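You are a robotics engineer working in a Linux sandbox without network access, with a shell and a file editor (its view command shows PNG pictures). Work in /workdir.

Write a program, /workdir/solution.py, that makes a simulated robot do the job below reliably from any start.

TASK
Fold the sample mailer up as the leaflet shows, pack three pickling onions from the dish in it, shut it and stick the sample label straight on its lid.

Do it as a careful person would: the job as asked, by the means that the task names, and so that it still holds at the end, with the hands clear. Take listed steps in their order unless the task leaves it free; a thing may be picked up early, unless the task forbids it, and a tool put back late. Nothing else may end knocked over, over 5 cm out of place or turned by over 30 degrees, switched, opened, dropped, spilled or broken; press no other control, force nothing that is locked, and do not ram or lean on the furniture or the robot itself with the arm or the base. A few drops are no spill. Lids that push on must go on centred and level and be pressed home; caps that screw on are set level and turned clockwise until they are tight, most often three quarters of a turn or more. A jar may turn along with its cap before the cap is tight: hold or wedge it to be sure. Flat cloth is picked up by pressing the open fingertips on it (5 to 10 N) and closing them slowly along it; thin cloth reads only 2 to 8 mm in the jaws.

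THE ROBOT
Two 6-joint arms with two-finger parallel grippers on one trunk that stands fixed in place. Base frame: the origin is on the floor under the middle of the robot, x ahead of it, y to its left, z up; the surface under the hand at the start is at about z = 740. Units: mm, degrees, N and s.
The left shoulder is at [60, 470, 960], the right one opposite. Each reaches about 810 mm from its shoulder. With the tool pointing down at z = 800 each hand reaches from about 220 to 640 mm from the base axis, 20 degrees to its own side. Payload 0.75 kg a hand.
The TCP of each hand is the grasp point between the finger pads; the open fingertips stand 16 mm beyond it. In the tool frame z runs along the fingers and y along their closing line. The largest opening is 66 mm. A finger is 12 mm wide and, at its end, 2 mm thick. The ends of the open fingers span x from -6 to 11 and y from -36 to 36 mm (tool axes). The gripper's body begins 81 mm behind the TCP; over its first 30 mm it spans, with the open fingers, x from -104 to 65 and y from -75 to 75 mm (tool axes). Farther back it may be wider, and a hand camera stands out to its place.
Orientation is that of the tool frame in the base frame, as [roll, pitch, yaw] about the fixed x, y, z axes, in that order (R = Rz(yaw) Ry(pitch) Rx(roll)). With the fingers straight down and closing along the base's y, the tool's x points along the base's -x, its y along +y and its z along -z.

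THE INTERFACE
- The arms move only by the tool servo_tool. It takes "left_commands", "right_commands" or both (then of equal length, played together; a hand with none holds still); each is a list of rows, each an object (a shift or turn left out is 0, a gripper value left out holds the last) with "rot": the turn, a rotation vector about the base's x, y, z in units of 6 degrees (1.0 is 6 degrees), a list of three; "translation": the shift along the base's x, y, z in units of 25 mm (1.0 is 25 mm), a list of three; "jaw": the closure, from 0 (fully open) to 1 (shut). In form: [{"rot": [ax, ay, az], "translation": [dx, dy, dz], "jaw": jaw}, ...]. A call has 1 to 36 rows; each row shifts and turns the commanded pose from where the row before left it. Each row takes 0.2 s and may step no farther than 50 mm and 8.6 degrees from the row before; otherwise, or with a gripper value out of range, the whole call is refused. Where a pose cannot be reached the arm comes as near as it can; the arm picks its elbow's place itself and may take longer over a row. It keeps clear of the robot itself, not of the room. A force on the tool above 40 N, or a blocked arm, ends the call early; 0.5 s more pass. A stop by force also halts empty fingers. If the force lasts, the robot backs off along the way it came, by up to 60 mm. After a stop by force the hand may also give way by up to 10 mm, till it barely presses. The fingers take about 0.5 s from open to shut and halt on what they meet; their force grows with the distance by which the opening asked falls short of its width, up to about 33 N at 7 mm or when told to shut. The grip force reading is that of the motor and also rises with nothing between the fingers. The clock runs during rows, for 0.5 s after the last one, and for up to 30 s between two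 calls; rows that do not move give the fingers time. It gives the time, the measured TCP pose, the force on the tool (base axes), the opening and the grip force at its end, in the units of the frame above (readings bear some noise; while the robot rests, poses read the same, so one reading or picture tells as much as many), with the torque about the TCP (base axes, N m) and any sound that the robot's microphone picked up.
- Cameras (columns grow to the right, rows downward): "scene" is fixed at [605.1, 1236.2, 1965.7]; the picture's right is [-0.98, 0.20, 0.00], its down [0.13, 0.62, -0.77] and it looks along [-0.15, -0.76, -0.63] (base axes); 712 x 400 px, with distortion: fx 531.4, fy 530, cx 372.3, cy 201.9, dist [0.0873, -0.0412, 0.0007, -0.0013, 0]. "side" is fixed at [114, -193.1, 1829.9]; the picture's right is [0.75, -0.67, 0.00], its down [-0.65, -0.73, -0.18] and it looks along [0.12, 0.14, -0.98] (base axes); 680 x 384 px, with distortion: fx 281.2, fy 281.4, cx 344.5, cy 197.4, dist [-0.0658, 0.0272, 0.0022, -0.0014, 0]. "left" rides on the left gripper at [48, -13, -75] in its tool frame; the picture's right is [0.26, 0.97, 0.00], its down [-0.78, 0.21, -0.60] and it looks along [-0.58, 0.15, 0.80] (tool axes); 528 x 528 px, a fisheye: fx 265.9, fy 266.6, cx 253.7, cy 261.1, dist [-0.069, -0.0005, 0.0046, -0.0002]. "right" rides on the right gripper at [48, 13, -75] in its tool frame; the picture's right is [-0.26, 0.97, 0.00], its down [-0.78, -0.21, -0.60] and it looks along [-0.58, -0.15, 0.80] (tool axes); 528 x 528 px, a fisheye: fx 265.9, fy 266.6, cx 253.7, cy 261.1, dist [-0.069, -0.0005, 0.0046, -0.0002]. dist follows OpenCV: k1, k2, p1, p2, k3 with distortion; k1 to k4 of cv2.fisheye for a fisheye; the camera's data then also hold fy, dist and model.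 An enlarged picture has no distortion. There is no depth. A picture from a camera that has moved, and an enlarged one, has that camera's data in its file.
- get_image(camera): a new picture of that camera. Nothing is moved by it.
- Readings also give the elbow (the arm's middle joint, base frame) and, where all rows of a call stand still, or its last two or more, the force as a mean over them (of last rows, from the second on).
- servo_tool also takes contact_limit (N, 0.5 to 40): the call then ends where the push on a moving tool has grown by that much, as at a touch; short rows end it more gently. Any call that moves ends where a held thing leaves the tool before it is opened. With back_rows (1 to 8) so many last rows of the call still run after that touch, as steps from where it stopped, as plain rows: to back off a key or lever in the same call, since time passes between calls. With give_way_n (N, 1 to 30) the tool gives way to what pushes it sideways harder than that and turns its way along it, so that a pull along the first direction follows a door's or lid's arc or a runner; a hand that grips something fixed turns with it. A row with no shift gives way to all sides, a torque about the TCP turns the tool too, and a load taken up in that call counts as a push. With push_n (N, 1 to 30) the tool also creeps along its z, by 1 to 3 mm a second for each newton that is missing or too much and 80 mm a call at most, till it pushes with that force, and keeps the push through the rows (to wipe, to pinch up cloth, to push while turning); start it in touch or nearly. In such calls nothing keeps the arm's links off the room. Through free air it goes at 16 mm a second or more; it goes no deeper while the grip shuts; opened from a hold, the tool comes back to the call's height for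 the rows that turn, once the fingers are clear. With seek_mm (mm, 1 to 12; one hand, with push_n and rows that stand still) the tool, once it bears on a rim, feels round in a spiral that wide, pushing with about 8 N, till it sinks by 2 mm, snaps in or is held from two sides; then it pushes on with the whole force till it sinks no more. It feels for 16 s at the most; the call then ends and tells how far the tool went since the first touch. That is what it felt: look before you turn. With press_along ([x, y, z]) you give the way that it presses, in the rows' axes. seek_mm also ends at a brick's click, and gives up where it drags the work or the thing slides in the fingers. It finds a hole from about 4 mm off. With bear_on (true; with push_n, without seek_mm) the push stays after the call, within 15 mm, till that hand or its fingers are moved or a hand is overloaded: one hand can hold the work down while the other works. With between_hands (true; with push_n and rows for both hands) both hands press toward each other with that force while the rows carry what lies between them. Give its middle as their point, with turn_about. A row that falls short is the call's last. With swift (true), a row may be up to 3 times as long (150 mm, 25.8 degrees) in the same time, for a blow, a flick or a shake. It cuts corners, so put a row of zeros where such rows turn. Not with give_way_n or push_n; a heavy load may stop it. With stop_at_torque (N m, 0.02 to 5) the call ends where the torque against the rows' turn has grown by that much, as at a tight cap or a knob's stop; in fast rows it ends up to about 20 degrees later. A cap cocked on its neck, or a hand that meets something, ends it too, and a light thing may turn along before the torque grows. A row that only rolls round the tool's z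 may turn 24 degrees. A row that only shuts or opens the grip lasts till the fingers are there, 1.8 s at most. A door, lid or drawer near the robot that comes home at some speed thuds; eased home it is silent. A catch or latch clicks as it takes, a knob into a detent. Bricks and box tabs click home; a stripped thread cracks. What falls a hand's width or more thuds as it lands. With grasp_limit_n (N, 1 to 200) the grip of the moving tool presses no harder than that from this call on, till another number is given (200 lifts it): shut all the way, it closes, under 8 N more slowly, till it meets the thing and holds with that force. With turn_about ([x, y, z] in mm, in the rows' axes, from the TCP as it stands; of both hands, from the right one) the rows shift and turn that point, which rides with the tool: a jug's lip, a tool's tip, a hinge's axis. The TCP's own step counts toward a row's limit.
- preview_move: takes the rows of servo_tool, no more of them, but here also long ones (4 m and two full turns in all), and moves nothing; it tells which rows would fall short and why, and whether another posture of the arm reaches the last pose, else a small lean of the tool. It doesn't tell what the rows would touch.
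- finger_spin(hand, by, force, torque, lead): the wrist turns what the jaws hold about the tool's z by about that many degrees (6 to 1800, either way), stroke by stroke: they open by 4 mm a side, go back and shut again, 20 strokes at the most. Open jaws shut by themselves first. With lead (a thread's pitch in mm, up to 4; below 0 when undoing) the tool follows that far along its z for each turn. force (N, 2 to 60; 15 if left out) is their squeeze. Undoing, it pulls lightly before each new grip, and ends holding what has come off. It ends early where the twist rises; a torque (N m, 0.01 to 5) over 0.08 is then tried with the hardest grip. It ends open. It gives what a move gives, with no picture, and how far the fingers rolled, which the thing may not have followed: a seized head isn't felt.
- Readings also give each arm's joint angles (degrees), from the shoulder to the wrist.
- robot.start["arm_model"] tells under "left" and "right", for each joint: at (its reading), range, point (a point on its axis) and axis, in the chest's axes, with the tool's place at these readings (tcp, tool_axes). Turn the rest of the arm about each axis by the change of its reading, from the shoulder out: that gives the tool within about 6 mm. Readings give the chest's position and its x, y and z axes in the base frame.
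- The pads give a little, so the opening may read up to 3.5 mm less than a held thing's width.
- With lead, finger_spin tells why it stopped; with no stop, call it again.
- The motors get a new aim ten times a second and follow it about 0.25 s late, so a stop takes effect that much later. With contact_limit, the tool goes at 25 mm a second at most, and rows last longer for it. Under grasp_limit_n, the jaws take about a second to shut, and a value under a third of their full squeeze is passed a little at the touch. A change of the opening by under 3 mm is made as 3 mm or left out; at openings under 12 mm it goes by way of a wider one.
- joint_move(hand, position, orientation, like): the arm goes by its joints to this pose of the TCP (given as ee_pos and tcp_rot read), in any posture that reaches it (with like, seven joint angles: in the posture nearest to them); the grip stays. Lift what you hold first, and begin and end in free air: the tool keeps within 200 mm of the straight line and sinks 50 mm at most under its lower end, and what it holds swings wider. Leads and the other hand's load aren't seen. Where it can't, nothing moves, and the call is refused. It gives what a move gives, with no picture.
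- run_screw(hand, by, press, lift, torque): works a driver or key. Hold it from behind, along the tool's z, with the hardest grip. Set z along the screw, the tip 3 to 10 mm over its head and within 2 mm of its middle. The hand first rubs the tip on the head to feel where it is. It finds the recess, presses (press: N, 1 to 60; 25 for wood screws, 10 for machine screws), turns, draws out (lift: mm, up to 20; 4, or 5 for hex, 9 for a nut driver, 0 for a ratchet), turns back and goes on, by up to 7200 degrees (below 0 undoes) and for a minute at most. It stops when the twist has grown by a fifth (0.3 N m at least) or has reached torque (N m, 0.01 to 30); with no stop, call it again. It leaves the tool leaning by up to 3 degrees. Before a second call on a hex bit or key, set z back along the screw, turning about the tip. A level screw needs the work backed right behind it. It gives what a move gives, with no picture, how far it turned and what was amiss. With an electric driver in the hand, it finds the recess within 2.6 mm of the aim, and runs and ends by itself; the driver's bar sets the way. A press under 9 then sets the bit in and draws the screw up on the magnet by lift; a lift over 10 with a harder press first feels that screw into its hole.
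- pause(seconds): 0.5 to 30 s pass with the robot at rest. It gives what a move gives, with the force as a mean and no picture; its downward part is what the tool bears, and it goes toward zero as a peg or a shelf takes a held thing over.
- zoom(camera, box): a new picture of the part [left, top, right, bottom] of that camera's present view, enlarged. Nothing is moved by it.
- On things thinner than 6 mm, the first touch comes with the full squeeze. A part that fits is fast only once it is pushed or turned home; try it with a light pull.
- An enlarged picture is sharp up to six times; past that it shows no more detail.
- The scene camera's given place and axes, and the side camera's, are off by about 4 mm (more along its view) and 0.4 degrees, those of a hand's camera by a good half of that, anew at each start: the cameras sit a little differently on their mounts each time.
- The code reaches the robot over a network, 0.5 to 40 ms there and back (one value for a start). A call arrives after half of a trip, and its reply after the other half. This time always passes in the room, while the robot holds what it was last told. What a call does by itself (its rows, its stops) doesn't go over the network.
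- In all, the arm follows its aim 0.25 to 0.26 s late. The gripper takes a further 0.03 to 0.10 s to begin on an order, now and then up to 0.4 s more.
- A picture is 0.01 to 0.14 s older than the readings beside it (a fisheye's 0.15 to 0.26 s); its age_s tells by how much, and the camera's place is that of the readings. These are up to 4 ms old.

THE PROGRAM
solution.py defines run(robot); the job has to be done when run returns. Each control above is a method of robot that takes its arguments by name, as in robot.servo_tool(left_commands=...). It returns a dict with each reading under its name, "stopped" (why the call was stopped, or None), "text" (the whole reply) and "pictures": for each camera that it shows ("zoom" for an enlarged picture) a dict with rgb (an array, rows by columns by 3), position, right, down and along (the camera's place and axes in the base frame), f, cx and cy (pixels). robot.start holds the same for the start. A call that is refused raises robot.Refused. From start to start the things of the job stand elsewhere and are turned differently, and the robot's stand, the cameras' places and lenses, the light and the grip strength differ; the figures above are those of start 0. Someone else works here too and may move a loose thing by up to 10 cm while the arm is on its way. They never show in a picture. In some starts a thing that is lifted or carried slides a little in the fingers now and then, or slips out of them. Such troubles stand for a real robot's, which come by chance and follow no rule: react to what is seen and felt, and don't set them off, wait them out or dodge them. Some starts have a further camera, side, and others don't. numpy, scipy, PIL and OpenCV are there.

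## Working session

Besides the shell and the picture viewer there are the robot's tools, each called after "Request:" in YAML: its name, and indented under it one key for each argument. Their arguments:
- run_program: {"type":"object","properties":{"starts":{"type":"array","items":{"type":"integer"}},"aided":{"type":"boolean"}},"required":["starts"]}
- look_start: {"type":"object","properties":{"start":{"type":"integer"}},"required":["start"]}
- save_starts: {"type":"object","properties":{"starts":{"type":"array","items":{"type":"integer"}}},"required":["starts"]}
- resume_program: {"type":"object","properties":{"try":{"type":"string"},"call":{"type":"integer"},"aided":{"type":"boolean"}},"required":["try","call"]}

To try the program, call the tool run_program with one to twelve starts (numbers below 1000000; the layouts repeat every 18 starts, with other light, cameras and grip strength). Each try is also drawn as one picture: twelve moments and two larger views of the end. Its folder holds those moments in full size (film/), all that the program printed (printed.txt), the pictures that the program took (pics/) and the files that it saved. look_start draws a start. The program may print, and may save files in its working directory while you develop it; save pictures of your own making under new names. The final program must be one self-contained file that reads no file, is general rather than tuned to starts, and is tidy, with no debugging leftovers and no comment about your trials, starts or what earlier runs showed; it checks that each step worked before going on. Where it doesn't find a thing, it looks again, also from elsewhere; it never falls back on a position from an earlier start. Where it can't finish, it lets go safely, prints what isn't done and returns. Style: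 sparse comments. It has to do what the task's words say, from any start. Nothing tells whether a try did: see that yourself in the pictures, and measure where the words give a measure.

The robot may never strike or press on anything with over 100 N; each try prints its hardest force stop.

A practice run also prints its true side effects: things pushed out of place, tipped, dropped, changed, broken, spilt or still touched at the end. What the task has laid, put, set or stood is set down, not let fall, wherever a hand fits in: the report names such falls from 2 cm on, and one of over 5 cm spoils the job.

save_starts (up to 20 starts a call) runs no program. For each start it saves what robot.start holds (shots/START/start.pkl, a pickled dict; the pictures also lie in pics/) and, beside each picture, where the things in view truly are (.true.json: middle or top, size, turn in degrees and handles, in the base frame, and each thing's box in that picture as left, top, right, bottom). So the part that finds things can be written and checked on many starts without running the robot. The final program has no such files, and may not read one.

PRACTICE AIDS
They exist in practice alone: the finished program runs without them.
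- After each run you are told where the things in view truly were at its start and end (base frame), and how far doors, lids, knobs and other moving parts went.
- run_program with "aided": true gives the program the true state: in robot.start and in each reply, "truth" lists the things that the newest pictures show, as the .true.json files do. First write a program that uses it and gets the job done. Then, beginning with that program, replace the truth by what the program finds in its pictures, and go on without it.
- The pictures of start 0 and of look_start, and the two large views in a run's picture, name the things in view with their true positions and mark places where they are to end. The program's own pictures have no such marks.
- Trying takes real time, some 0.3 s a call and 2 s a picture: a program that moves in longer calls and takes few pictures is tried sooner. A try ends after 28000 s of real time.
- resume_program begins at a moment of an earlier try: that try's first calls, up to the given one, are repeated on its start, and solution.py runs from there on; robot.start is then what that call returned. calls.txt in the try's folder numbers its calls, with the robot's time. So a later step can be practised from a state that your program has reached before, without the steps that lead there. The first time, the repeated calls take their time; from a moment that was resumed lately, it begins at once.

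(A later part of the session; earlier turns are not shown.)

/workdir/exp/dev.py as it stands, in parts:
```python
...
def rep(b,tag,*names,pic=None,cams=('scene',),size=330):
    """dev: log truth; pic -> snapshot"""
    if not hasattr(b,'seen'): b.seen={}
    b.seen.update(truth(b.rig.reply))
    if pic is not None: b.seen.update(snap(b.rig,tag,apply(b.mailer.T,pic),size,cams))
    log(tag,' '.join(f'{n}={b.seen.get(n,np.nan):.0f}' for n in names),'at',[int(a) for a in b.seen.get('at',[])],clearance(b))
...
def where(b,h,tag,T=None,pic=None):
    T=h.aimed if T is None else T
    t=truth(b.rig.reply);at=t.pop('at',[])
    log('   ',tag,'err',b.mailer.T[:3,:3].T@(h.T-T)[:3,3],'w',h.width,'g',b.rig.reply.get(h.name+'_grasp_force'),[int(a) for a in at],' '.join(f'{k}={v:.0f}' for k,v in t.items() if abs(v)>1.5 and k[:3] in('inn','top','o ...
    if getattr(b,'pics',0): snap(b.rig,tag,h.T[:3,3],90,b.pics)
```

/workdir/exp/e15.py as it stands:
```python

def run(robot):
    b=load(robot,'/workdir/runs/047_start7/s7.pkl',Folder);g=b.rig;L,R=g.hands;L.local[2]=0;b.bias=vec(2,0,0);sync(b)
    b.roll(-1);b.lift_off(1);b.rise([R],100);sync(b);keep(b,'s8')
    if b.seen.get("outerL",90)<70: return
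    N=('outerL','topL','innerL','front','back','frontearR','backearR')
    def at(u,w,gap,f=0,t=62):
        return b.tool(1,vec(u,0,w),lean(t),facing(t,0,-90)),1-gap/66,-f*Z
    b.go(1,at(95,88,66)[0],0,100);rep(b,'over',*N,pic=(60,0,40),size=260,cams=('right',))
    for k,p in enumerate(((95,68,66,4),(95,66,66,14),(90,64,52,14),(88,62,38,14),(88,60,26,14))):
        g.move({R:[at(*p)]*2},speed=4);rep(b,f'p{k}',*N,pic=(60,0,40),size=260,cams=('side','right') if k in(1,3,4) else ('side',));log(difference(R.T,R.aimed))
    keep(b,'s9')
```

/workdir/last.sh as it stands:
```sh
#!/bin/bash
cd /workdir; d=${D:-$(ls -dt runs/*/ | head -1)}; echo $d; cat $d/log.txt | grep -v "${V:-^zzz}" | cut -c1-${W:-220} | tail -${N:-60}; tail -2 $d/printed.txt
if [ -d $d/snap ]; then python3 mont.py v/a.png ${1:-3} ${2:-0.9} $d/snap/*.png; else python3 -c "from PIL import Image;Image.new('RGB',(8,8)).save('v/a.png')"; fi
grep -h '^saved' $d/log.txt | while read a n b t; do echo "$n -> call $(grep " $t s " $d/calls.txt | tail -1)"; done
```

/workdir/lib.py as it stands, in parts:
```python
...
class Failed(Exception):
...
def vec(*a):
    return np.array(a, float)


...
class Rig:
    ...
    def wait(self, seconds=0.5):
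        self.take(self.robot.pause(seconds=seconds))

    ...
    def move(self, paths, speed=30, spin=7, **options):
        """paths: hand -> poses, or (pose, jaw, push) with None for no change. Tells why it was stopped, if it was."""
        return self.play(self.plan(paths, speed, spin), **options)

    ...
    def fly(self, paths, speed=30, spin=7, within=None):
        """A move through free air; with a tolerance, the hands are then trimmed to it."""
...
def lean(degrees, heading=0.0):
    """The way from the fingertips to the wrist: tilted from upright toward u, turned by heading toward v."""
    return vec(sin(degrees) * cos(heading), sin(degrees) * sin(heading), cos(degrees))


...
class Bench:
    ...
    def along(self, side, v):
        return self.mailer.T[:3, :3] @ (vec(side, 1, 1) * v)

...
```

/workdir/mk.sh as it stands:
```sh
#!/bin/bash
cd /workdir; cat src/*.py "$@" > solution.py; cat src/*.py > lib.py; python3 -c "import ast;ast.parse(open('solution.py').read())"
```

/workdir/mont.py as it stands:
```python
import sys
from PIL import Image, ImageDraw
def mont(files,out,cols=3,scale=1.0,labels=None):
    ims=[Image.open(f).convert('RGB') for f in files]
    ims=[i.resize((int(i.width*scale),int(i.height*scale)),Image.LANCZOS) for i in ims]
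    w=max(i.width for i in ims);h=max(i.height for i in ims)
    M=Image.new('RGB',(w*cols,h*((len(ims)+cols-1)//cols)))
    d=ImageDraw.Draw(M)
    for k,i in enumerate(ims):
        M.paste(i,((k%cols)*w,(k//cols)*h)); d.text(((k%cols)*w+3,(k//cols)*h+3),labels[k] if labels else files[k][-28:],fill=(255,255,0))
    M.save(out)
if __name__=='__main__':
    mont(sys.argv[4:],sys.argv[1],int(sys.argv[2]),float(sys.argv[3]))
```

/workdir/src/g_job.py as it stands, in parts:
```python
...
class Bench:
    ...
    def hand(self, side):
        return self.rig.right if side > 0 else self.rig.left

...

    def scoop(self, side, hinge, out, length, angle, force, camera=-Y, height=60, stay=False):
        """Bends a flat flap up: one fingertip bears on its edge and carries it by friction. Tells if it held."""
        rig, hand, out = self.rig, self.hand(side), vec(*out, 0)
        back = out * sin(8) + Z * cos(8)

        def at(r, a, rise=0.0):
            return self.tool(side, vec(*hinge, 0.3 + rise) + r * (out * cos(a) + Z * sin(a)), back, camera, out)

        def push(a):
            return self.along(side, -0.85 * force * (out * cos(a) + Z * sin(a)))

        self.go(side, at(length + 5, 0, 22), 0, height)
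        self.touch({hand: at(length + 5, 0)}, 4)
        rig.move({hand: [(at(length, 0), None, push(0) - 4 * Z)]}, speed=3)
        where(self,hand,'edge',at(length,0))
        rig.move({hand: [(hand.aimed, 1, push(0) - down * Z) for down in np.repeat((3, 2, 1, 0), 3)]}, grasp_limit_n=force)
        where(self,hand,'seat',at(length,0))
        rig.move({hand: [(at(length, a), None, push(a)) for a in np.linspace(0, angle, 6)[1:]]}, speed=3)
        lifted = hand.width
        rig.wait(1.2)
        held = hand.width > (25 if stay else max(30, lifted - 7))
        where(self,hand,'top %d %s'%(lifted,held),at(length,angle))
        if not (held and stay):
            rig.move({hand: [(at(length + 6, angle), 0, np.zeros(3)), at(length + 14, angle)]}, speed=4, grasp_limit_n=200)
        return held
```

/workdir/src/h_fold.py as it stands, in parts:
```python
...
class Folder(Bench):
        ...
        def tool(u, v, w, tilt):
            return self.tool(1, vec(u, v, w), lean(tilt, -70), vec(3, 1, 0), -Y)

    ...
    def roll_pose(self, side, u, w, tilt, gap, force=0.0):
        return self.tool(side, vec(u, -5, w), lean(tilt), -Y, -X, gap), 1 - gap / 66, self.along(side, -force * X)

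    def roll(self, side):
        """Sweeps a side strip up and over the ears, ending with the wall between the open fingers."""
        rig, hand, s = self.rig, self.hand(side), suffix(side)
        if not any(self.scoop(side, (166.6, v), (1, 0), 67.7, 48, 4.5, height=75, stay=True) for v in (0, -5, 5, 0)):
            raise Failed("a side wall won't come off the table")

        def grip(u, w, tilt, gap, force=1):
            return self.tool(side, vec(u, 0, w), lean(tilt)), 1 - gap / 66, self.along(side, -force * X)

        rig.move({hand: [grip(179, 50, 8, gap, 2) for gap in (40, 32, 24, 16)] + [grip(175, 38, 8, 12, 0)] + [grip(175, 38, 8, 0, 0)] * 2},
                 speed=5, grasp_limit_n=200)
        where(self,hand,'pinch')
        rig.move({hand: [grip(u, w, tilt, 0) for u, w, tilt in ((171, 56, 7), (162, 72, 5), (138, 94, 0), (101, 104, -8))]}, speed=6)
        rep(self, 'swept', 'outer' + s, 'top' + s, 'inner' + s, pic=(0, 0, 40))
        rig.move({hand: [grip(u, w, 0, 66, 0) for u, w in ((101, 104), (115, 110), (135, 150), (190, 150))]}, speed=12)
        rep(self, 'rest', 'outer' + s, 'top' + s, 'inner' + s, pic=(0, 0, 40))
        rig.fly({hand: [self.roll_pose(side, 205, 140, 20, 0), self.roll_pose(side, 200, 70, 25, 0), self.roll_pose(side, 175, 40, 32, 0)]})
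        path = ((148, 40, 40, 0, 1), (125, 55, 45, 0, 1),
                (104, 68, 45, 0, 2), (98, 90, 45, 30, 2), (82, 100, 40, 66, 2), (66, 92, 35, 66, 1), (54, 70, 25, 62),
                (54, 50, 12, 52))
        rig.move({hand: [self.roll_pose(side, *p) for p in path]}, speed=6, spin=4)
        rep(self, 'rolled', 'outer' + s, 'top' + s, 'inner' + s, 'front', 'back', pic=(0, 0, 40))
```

View /workdir/v/a.png

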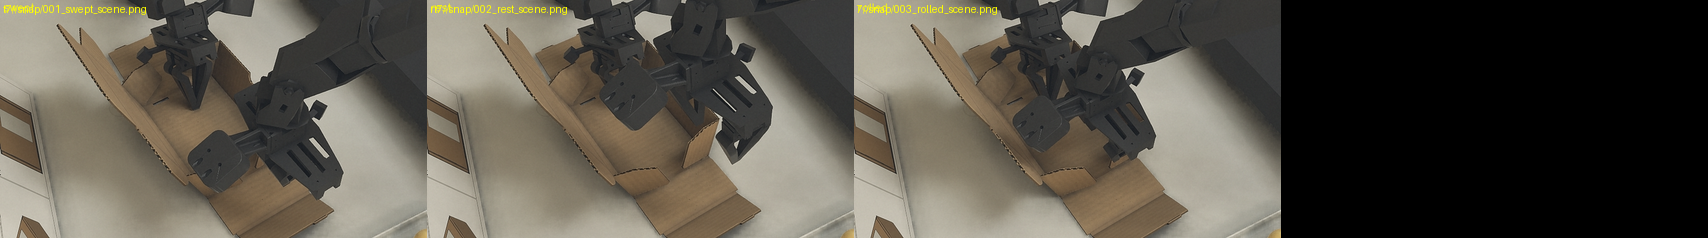

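```bash
cd /workdir
python3 - <<'E'
p='src/g_job.py';s=open(p).read()
i=s.index("        rig.move({hand: [(at(length, a), None, push(a)) for a in np.linspace(0, angle, 6)[1:]]}, speed=3)")
s=s[:i]+'''        rig.move({hand: [(at(length, a), None, push(a)) for a in (6, 12, 18, 24, 30)]}, speed=3)
        lifted = hand.width
        rig.wait(1.2)
        held = hand.width > max(30, lifted - 7)
        where(self,hand,'top %d %s'%(lifted,held),at(length,30))
        angle = angle if held else 30
        if angle > 30:
            rig.move({hand: [(at(length, a), 1 - hand.width / 66, 0.7 * push(a)) for a in np.linspace(30, angle, 5)[1:]]}, speed=3)
            where(self,hand,'top')
        rig.move({hand: [(at(length + 6, angle), None, np.zeros(3)), (at(length + 16, angle), 0)]}, speed=4, grasp_limit_n=200)
        return held
'''
s=s.replace(", stay=False","")
open(p,'w').write(s)
p='src/h_fold.py';s=open(p).read()
i=s.index("        if not any(self.scoop");j=s.index("                (104, 68, 45, 0, 2)")
s=s[:i]+'''        if not any(self.scoop(side, (166.6, v), (1, 0), 67.7, 62, 4.5, height=75) for v in (0, -5, 5, 0)):
            raise Failed("a side wall won't come off the table")
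        rep(self, 'rest', 'outer' + s, 'top' + s, 'inner' + s, pic=(0, 0, 40))
        rig.fly({hand: [self.roll_pose(side, 240, 70, 20, 0), self.roll_pose(side, 238, 18, 30, 0)]})
        path = ((220, 18, 31, 0), (200, 21, 34, 0, 1), (175, 29, 39, 0, 1), (150, 44, 45, 0, 1), (125, 60, 45, 0, 1),
'''+s[j:]
open(p,'w').write(s)
E
./mk.sh exp/dev.py exp/e15.py
```

```text
(no output)
```

Request:
resume_program:
  try: "047_start7"
  call: 254
  aided: true

```text
start 7: the program ran to its end; ended at 417 s after 28 calls; force stops 1, the hardest at 40 N; side effects: ship box left inner is still touched; picture: runs/057_start7/film.png
truly, at the start (base frame, mm): sample mailer middle [338.0, -23.0, 741.0], turned -60.0 degrees; pickling onion middle [272.0, 278.0, 764.0], turned -90.0 degrees; sample mailer inside top [341.0, -21.0, 743.0], turned -60.0 degrees; pickling onion middle [348.0, 272.0, 765.0], turned -90.0 degrees; pickling onion middle [424.0, 277.0, 763.0], turned -90.0 degrees; sample label middle [338.0, -425.0, 815.0], turned -69.0 degrees; sample mailer front wall middle [261.0, -67.0, 741.0], turned to 0.0 degrees (shut 90.0, open 0.0); sample mailer right outer wall middle [403.0, -136.0, 741.0], turned to -0.0 degrees (shut 90.0, open 0.0); sample mailer right front ear middle [322.0, -170.0, 741.0], turned to -0.0 degrees (shut 90.0, open 0.0); dish middle [348.0, 277.0, 749.0], turned -90.0 degrees; sample mailer right wall top middle [421.0, -167.0, 741.0], turned to 0.0 degrees (shut 90.0, open 0.0); sample mailer left back ear middle [353.0, 125.0, 741.0], turned to 0.0 degrees (shut 90.0, open 0.0); sample mailer left lid wing middle [435.0, 162.0, 741.0], turned to 0.0 degrees (shut 90.0, open 0.0); sample mailer back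 wall middle [415.0, 22.0, 741.0], turned to -0.0 degrees (shut 90.0, open 0.0); sample mailer right back ear middle [473.0, -83.0, 741.0], turned to 0.0 degrees (shut 90.0, open 0.0); sample mailer right inner wall middle [439.0, -198.0, 741.0], turned to 0.0 degrees (shut 90.0, open 0.0)
truly, at the end (base frame, mm): sample mailer middle [422.0, -41.0, 741.0], turned -85.0 degrees; pickling onion middle [272.0, 278.0, 764.0], turned -90.0 degrees; sample mailer inside top [426.0, -40.0, 743.0], turned -85.0 degrees; pickling onion middle [348.0, 272.0, 765.0], turned -90.0 degrees; pickling onion middle [424.0, 277.0, 763.0], turned -90.0 degrees; sample label middle [338.0, -425.0, 815.0], turned -69.0 degrees; sample mailer left inner wall middle [404.0, 157.0, 757.0], turned to 20.5 degrees (shut 90.0, open 0.0); sample mailer left wall top middle [407.0, 125.0, 742.0], turned to 6.9 degrees (shut 90.0, open 0.0); dish middle [348.0, 277.0, 749.0], turned -90.0 degrees; sample mailer right front ear middle [386.0, -150.0, 778.0], turned to 65.9 degrees (shut 90.0, open 0.0); sample mailer right back ear middle [476.0, -141.0, 779.0], turned to 66.9 degrees (shut 90.0, open 0.0); sample mailer left outer wall middle [410.0, 90.0, 742.0], turned to 0.1 degrees (shut 90.0, open 0.0); sample mailer lid middle [519.0, -32.0, 854.0], turned to -0.1 degrees (shut 90.0, open 0.0); sample mailer right lid wing middle [525.0, -143.0, 856.0], turned to 10.5 degrees (shut 90.0, open 0.0); sample mailer front wall middle [355.0, -47.0, 772.0], turned to 70.9 degrees (shut 90.0, open 0.0); sample mailer back wall middle [489.0, -35.0, 772.0], turned to 70.1 degrees (shut 90.0, open 0.0)
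truly, parts that move: sample mailer front wall turns from 90 (shut) to 0 (open) degrees: 0 at the start, 0 to 70.9 on the way, 70.9 at the end; sample mailer right outer wall turns from 90 (shut) to 0 (open) degrees: -0 at the start, -0 to 0.4 on the way, 0.4 at the end; sample mailer right front ear turns from 90 (shut) to 0 (open) degrees: -0 at the start, -0 to 65.9 on the way, 65.9 at the end; sample mailer right wall top turns from 90 (shut) to 0 (open) degrees: 0 at the start, 0 to 0.4 on the way, 0.2 at the end; sample mailer left back ear turns from 90 (shut) to 0 (open) degrees: 0 at the start, 0 to 65.8 on the way, 65.8 at the end; sample mailer left lid wing turns from 90 (shut) to 0 (open) degrees: 0 at the start, -0.4 to 0 on the way, -0.4 at the end; sample mailer back wall turns from 90 (shut) to 0 (open) degrees: -0 at the start, -0 to 70.3 on the way, 70.1 at the end; sample mailer right back ear turns from 90 (shut) to 0 (open) degrees: 0 at the start, 0 to 67.2 on the way, 66.9 at the end
```

```bash
cd /workdir && W=130 ./last.sh 4 0.6
```

```text
runs/057_start7/
   touch left [ 7.5  0.7 -0.  -0.  -0. ] xy [-0.6 -2.1] [-4.4  4.9 16.9]
    edge err [-2.8 -0.9 -0.3] w 65.9 g 0.6 [412, -28, 741, -82, 0] 
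    seat err [-0.3 -2.4 -0.6] w 57.0 g 3.5 [412, -29, 741, -82, 0] 
    top 50 True err [-5.  -1.2 -3.8] w 50.3 g 3.2 [413, -29, 741, -82, 0] innerL=14 topL=14
    top err [-3.3 -0.8 -1.4] w 50.0 g 2.2 [413, -29, 741, -82, 0] innerL=46 topL=19
rest outerL=0 topL=6 innerL=18 at [413, -29, 741, -82, 0] 
STOP stopped in row 11 (right hand): the force on the tool passed its limit at 40 N (the readings are from after the stop); the co
rolled outerL=0 topL=7 innerL=22 front=71 back=70 at [422, -41, 741, -85, 0] 
saved s8 t 416.7
s8 -> call 281 416.7 s servo_tool
```

View /workdir/v/a.png

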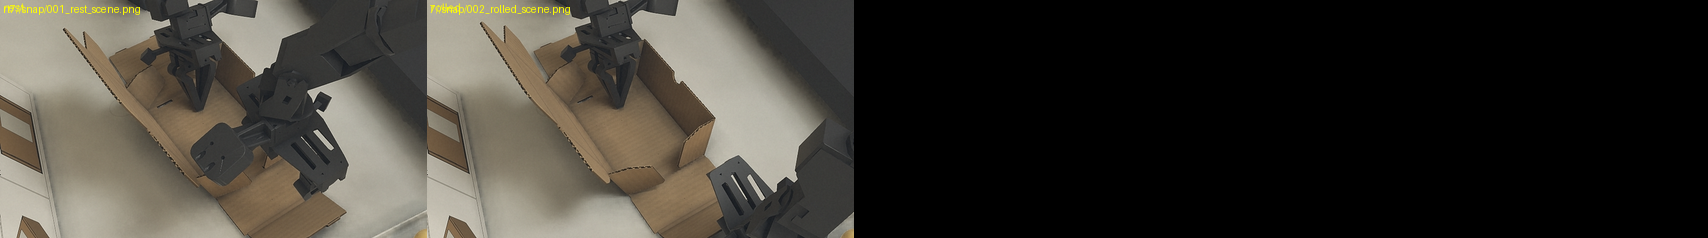

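```bash
cd /workdir
python3 - <<'E'
p='src/h_fold.py';s=open(p).read()
i=s.index("        rep(self, 'rest', 'outer'");j=s.index("                (104, 68, 45, 0, 2)")
s=s[:i]+'''        rep(self, 'rest', 'outer' + s, 'top' + s, 'inner' + s)

        def ramp(u, w, tilt, force=0):
            return self.tool(side, vec(u, 0, w), lean(tilt), -Y, X), 0, self.along(side, -force * X)

        rig.fly({hand: [ramp(245, 55, 20), ramp(244, 8, 38)]})
        rig.move({hand: [ramp(*p) for p in ((218, 9, 38, 1), (192, 17, 38, 1), (168, 24, 38, 2), (147, 35, 35, 2),
                                            (125, 48, 28, 2), (107, 54, 20, 2))]}, speed=6)
        rep(self, 'swept', 'outer' + s, 'top' + s, 'inner' + s, pic=(0, 0, 40))
        rig.move({hand: [ramp(*p) for p in ((140, 52, 18), (180, 70, 15), (205, 140, 15), (235, 140, 15))]}, speed=14)
        rep(self, 'rest', 'outer' + s, 'top' + s, 'inner' + s, pic=(0, 0, 40))
        rig.fly({hand: [self.roll_pose(side, *p) for p in ((215, 135, 22, 0), (210, 70, 30, 0), (180, 36, 38, 0))]})
        path = ((150, 40, 45, 0, 1), (125, 56, 45, 0, 1),
'''+s[j:]
s=s.replace("67.7, 62, 4.5","67.7, 58, 4.5")
open(p,'w').write(s)
E
./mk.sh exp/dev.py exp/e15.py
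```

```text
(no output)
```

Request:
resume_program:
  try: "047_start7"
  call: 254
  aided: true

```text
start 7: the program ran to its end; ended at 449 s after 52 calls; force stops 0; side effects: ship box left side is still touched; ship box left inner is still touched; ship box left dust is still touched; ship box right back ear is still touched; picture: runs/058_start7/film.png
truly, at the start (base frame, mm): sample mailer middle [338.0, -23.0, 741.0], turned -60.0 degrees; pickling onion middle [272.0, 278.0, 764.0], turned -90.0 degrees; sample mailer inside top [341.0, -21.0, 743.0], turned -60.0 degrees; pickling onion middle [348.0, 272.0, 765.0], turned -90.0 degrees; pickling onion middle [424.0, 277.0, 763.0], turned -90.0 degrees; sample label middle [338.0, -425.0, 815.0], turned -69.0 degrees; sample mailer front wall middle [261.0, -67.0, 741.0], turned to 0.0 degrees (shut 90.0, open 0.0); sample mailer right outer wall middle [403.0, -136.0, 741.0], turned to -0.0 degrees (shut 90.0, open 0.0); sample mailer right front ear middle [322.0, -170.0, 741.0], turned to -0.0 degrees (shut 90.0, open 0.0); dish middle [348.0, 277.0, 749.0], turned -90.0 degrees; sample mailer right wall top middle [421.0, -167.0, 741.0], turned to 0.0 degrees (shut 90.0, open 0.0); sample mailer left back ear middle [353.0, 125.0, 741.0], turned to 0.0 degrees (shut 90.0, open 0.0); sample mailer left lid wing middle [435.0, 162.0, 741.0], turned to 0.0 degrees (shut 90.0, open 0.0); sample mailer back wall middle [415.0, 22.0, 741.0], turned to -0.0 degrees (shut 90.0, open 0.0); sample mailer right back ear middle [473.0, -83.0, 741.0], turned to 0.0 degrees (shut 90.0, open 0.0); sample mailer right inner wall middle [439.0, -198.0, 741.0], turned to 0.0 degrees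 (shut 90.0, open 0.0)
truly, at the end (base frame, mm): sample mailer middle [414.0, -23.0, 742.0], turned -86.0 degrees; pickling onion middle [272.0, 278.0, 764.0], turned -90.0 degrees; sample mailer inside top [418.0, -23.0, 743.0], turned -86.0 degrees; pickling onion middle [343.0, 278.0, 765.0], turned -87.0 degrees; pickling onion middle [424.0, 276.0, 763.0], turned -90.0 degrees; sample label middle [338.0, -425.0, 815.0], turned -69.0 degrees; sample mailer left inner wall middle [409.0, 47.0, 798.0], turned to 109.1 degrees (shut 90.0, open 0.0); sample mailer left wall top middle [407.0, 76.0, 810.0], turned to 11.0 degrees (shut 90.0, open 0.0); sample mailer left outer wall middle [407.0, 76.0, 774.0], turned to 88.4 degrees (shut 90.0, open 0.0); sample mailer left front ear middle [365.0, 69.0, 779.0], turned to 88.9 degrees (shut 90.0, open 0.0); sample mailer right back ear middle [459.0, -128.0, 774.0], turned to 59.3 degrees (shut 90.0, open 0.0); sample mailer right front ear middle [375.0, -134.0, 778.0], turned to 58.5 degrees (shut 90.0, open 0.0); sample mailer left back ear middle [441.0, 74.0, 774.0], turned to 89.3 degrees (shut 90.0, open 0.0); sample mailer right outer wall middle [423.0, -154.0, 742.0], turned to 0.2 degrees (shut 90.0, open 0.0); sample mailer right wall top middle [426.0, -190.0, 742.0], turned to 0.3 degrees (shut 90.0, open 0.0); sample mailer right lid wing middle [495.0, -129.0, 860.0], turned to 10.5 degrees (shut 90.0, open 0.0)
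truly, parts that move: sample mailer front wall turns from 90 (shut) to 0 (open) degrees: 0 at the start, 0 to 70.9 on the way, 70.2 at the end; sample mailer right outer wall turns from 90 (shut) to 0 (open) degrees: -0 at the start, -0 to 0.2 on the way, 0.2 at the end; sample mailer right front ear turns from 90 (shut) to 0 (open) degrees: -0 at the start, -0 to 65.9 on the way, 58.5 at the end; sample mailer right wall top turns from 90 (shut) to 0 (open) degrees: 0 at the start, 0 to 0.4 on the way, 0.3 at the end; sample mailer left back ear turns from 90 (shut) to 0 (open) degrees: 0 at the start, 0 to 89.3 on the way, 89.3 at the end; sample mailer left lid wing turns from 90 (shut) to 0 (open) degrees: 0 at the start, -0.4 to 0 on the way, -0.4 at the end; sample mailer back wall turns from 90 (shut) to 0 (open) degrees: -0 at the start, -0 to 70.3 on the way, 66.3 at the end; sample mailer right back ear turns from 90 (shut) to 0 (open) degrees: 0 at the start, 0 to 67.2 on the way, 59.3 at the end
```

```bash
cd /workdir && W=130 ./last.sh 4 0.6
```

```text
runs/058_start7/
   touch left [ 7.4  0.2 -0.3 -0.2 -0.2] xy [-3.4 -1. ] [-3.2  5.3 18.3]
    edge err [-3.8 -2.3 -0.3] w 65.9 g 1.6 [412, -28, 741, -82, 0] 
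    seat err [-1.1 -2.3  0.8] w 54.8 g 4.5 [413, -29, 741, -82, 0] 
    top 49 True err [-5.4 -1.5 -4.1] w 49.2 g 3.4 [413, -30, 741, -82, 0] innerL=14 topL=14
    top err [-3.2 -1.4 -1.3] w 48.8 g 2.2 [413, -30, 741, -83, 0] innerL=48 topL=14
rest outerL=0 topL=1 innerL=19 at [413, -30, 741, -83, 0] 
swept outerL=77 topL=3 innerL=20 at [413, -30, 741, -83, 0] 
rest outerL=77 topL=3 innerL=20 at [413, -30, 741, -83, 0] 
rolled outerL=90 topL=14 innerL=109 front=71 back=66 at [413, -30, 741, -83, 0] 
saved s8 t 434.9
over outerL=88 topL=12 innerL=111 front=70 back=66 frontearR=58 backearR=67 at [409, -30, 741, -85, 0] 
p0 outerL=88 topL=12 innerL=111 front=70 back=66 frontearR=58 backearR=67 at [409, -30, 741, -85, 0] 
[-0.8 -0.5  0.8 -0.1 -1.2  0.4]
p1 outerL=88 topL=12 innerL=111 front=70 back=66 frontearR=57 backearR=64 at [409, -30, 742, -85, 0] 
[-1.  -3.3  0.9  0.2 -3.   1.9]
p2 outerL=88 topL=11 innerL=109 front=70 back=66 frontearR=54 backearR=55 at [413, -24, 742, -86, 0] 
[ 0.1 -8.2 -1.7 -0.2 -2.5  1.8]
p3 outerL=88 topL=11 innerL=109 front=70 back=66 frontearR=58 backearR=56 at [414, -24, 742, -86, 0] 
[ 0.9 -9.2 -2.1 -0.5 -1.8  1.4]
p4 outerL=88 topL=11 innerL=109 front=70 back=66 frontearR=58 backearR=59 at [414, -23, 742, -86, 0] 
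[-1.  -6.2 -3.5 -0.6 -1.1  1.4]
saved s9 t 448.7
s8 -> call 288 434.9 s get_image
s9 -> call 305 448.7 s zoom
```

View /workdir/v/a.png

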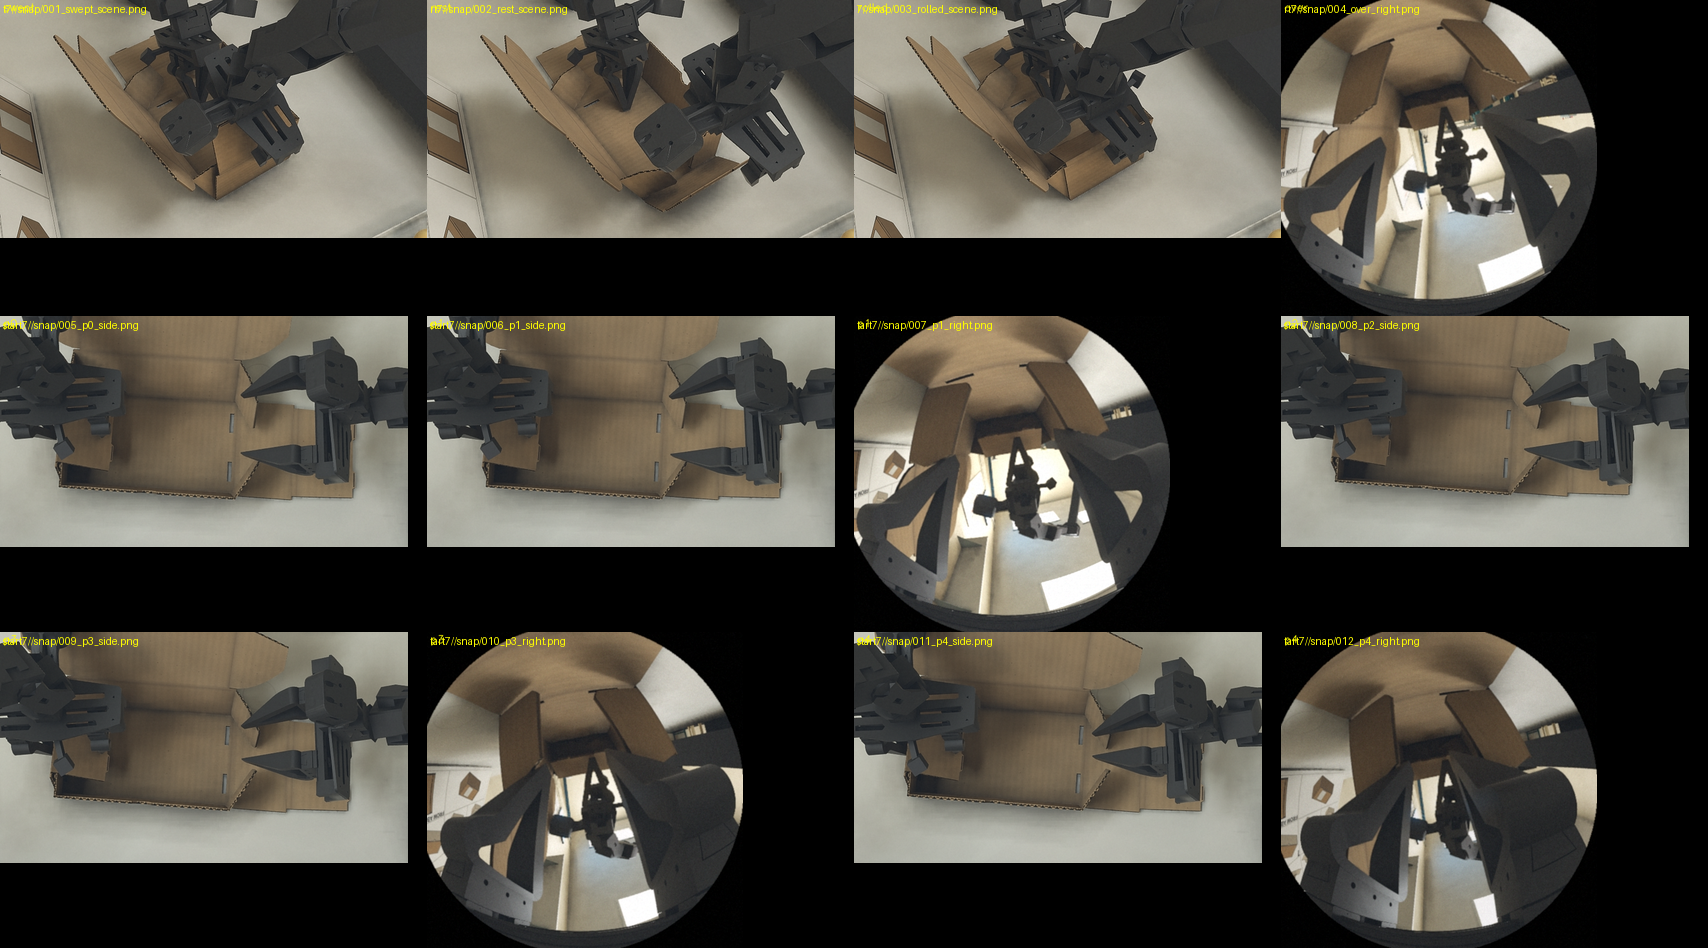

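```bash
cd /workdir && wc -l src/*.py exp/dev.py
```

```text
   72 src/a_head.py
   68 src/b_cam.py
   87 src/c_model.py
  203 src/d_fit.py
  153 src/e_arm.py
  113 src/f_rig.py
  147 src/g_job.py
  109 src/h_fold.py
  126 exp/dev.py
 1078 total
```

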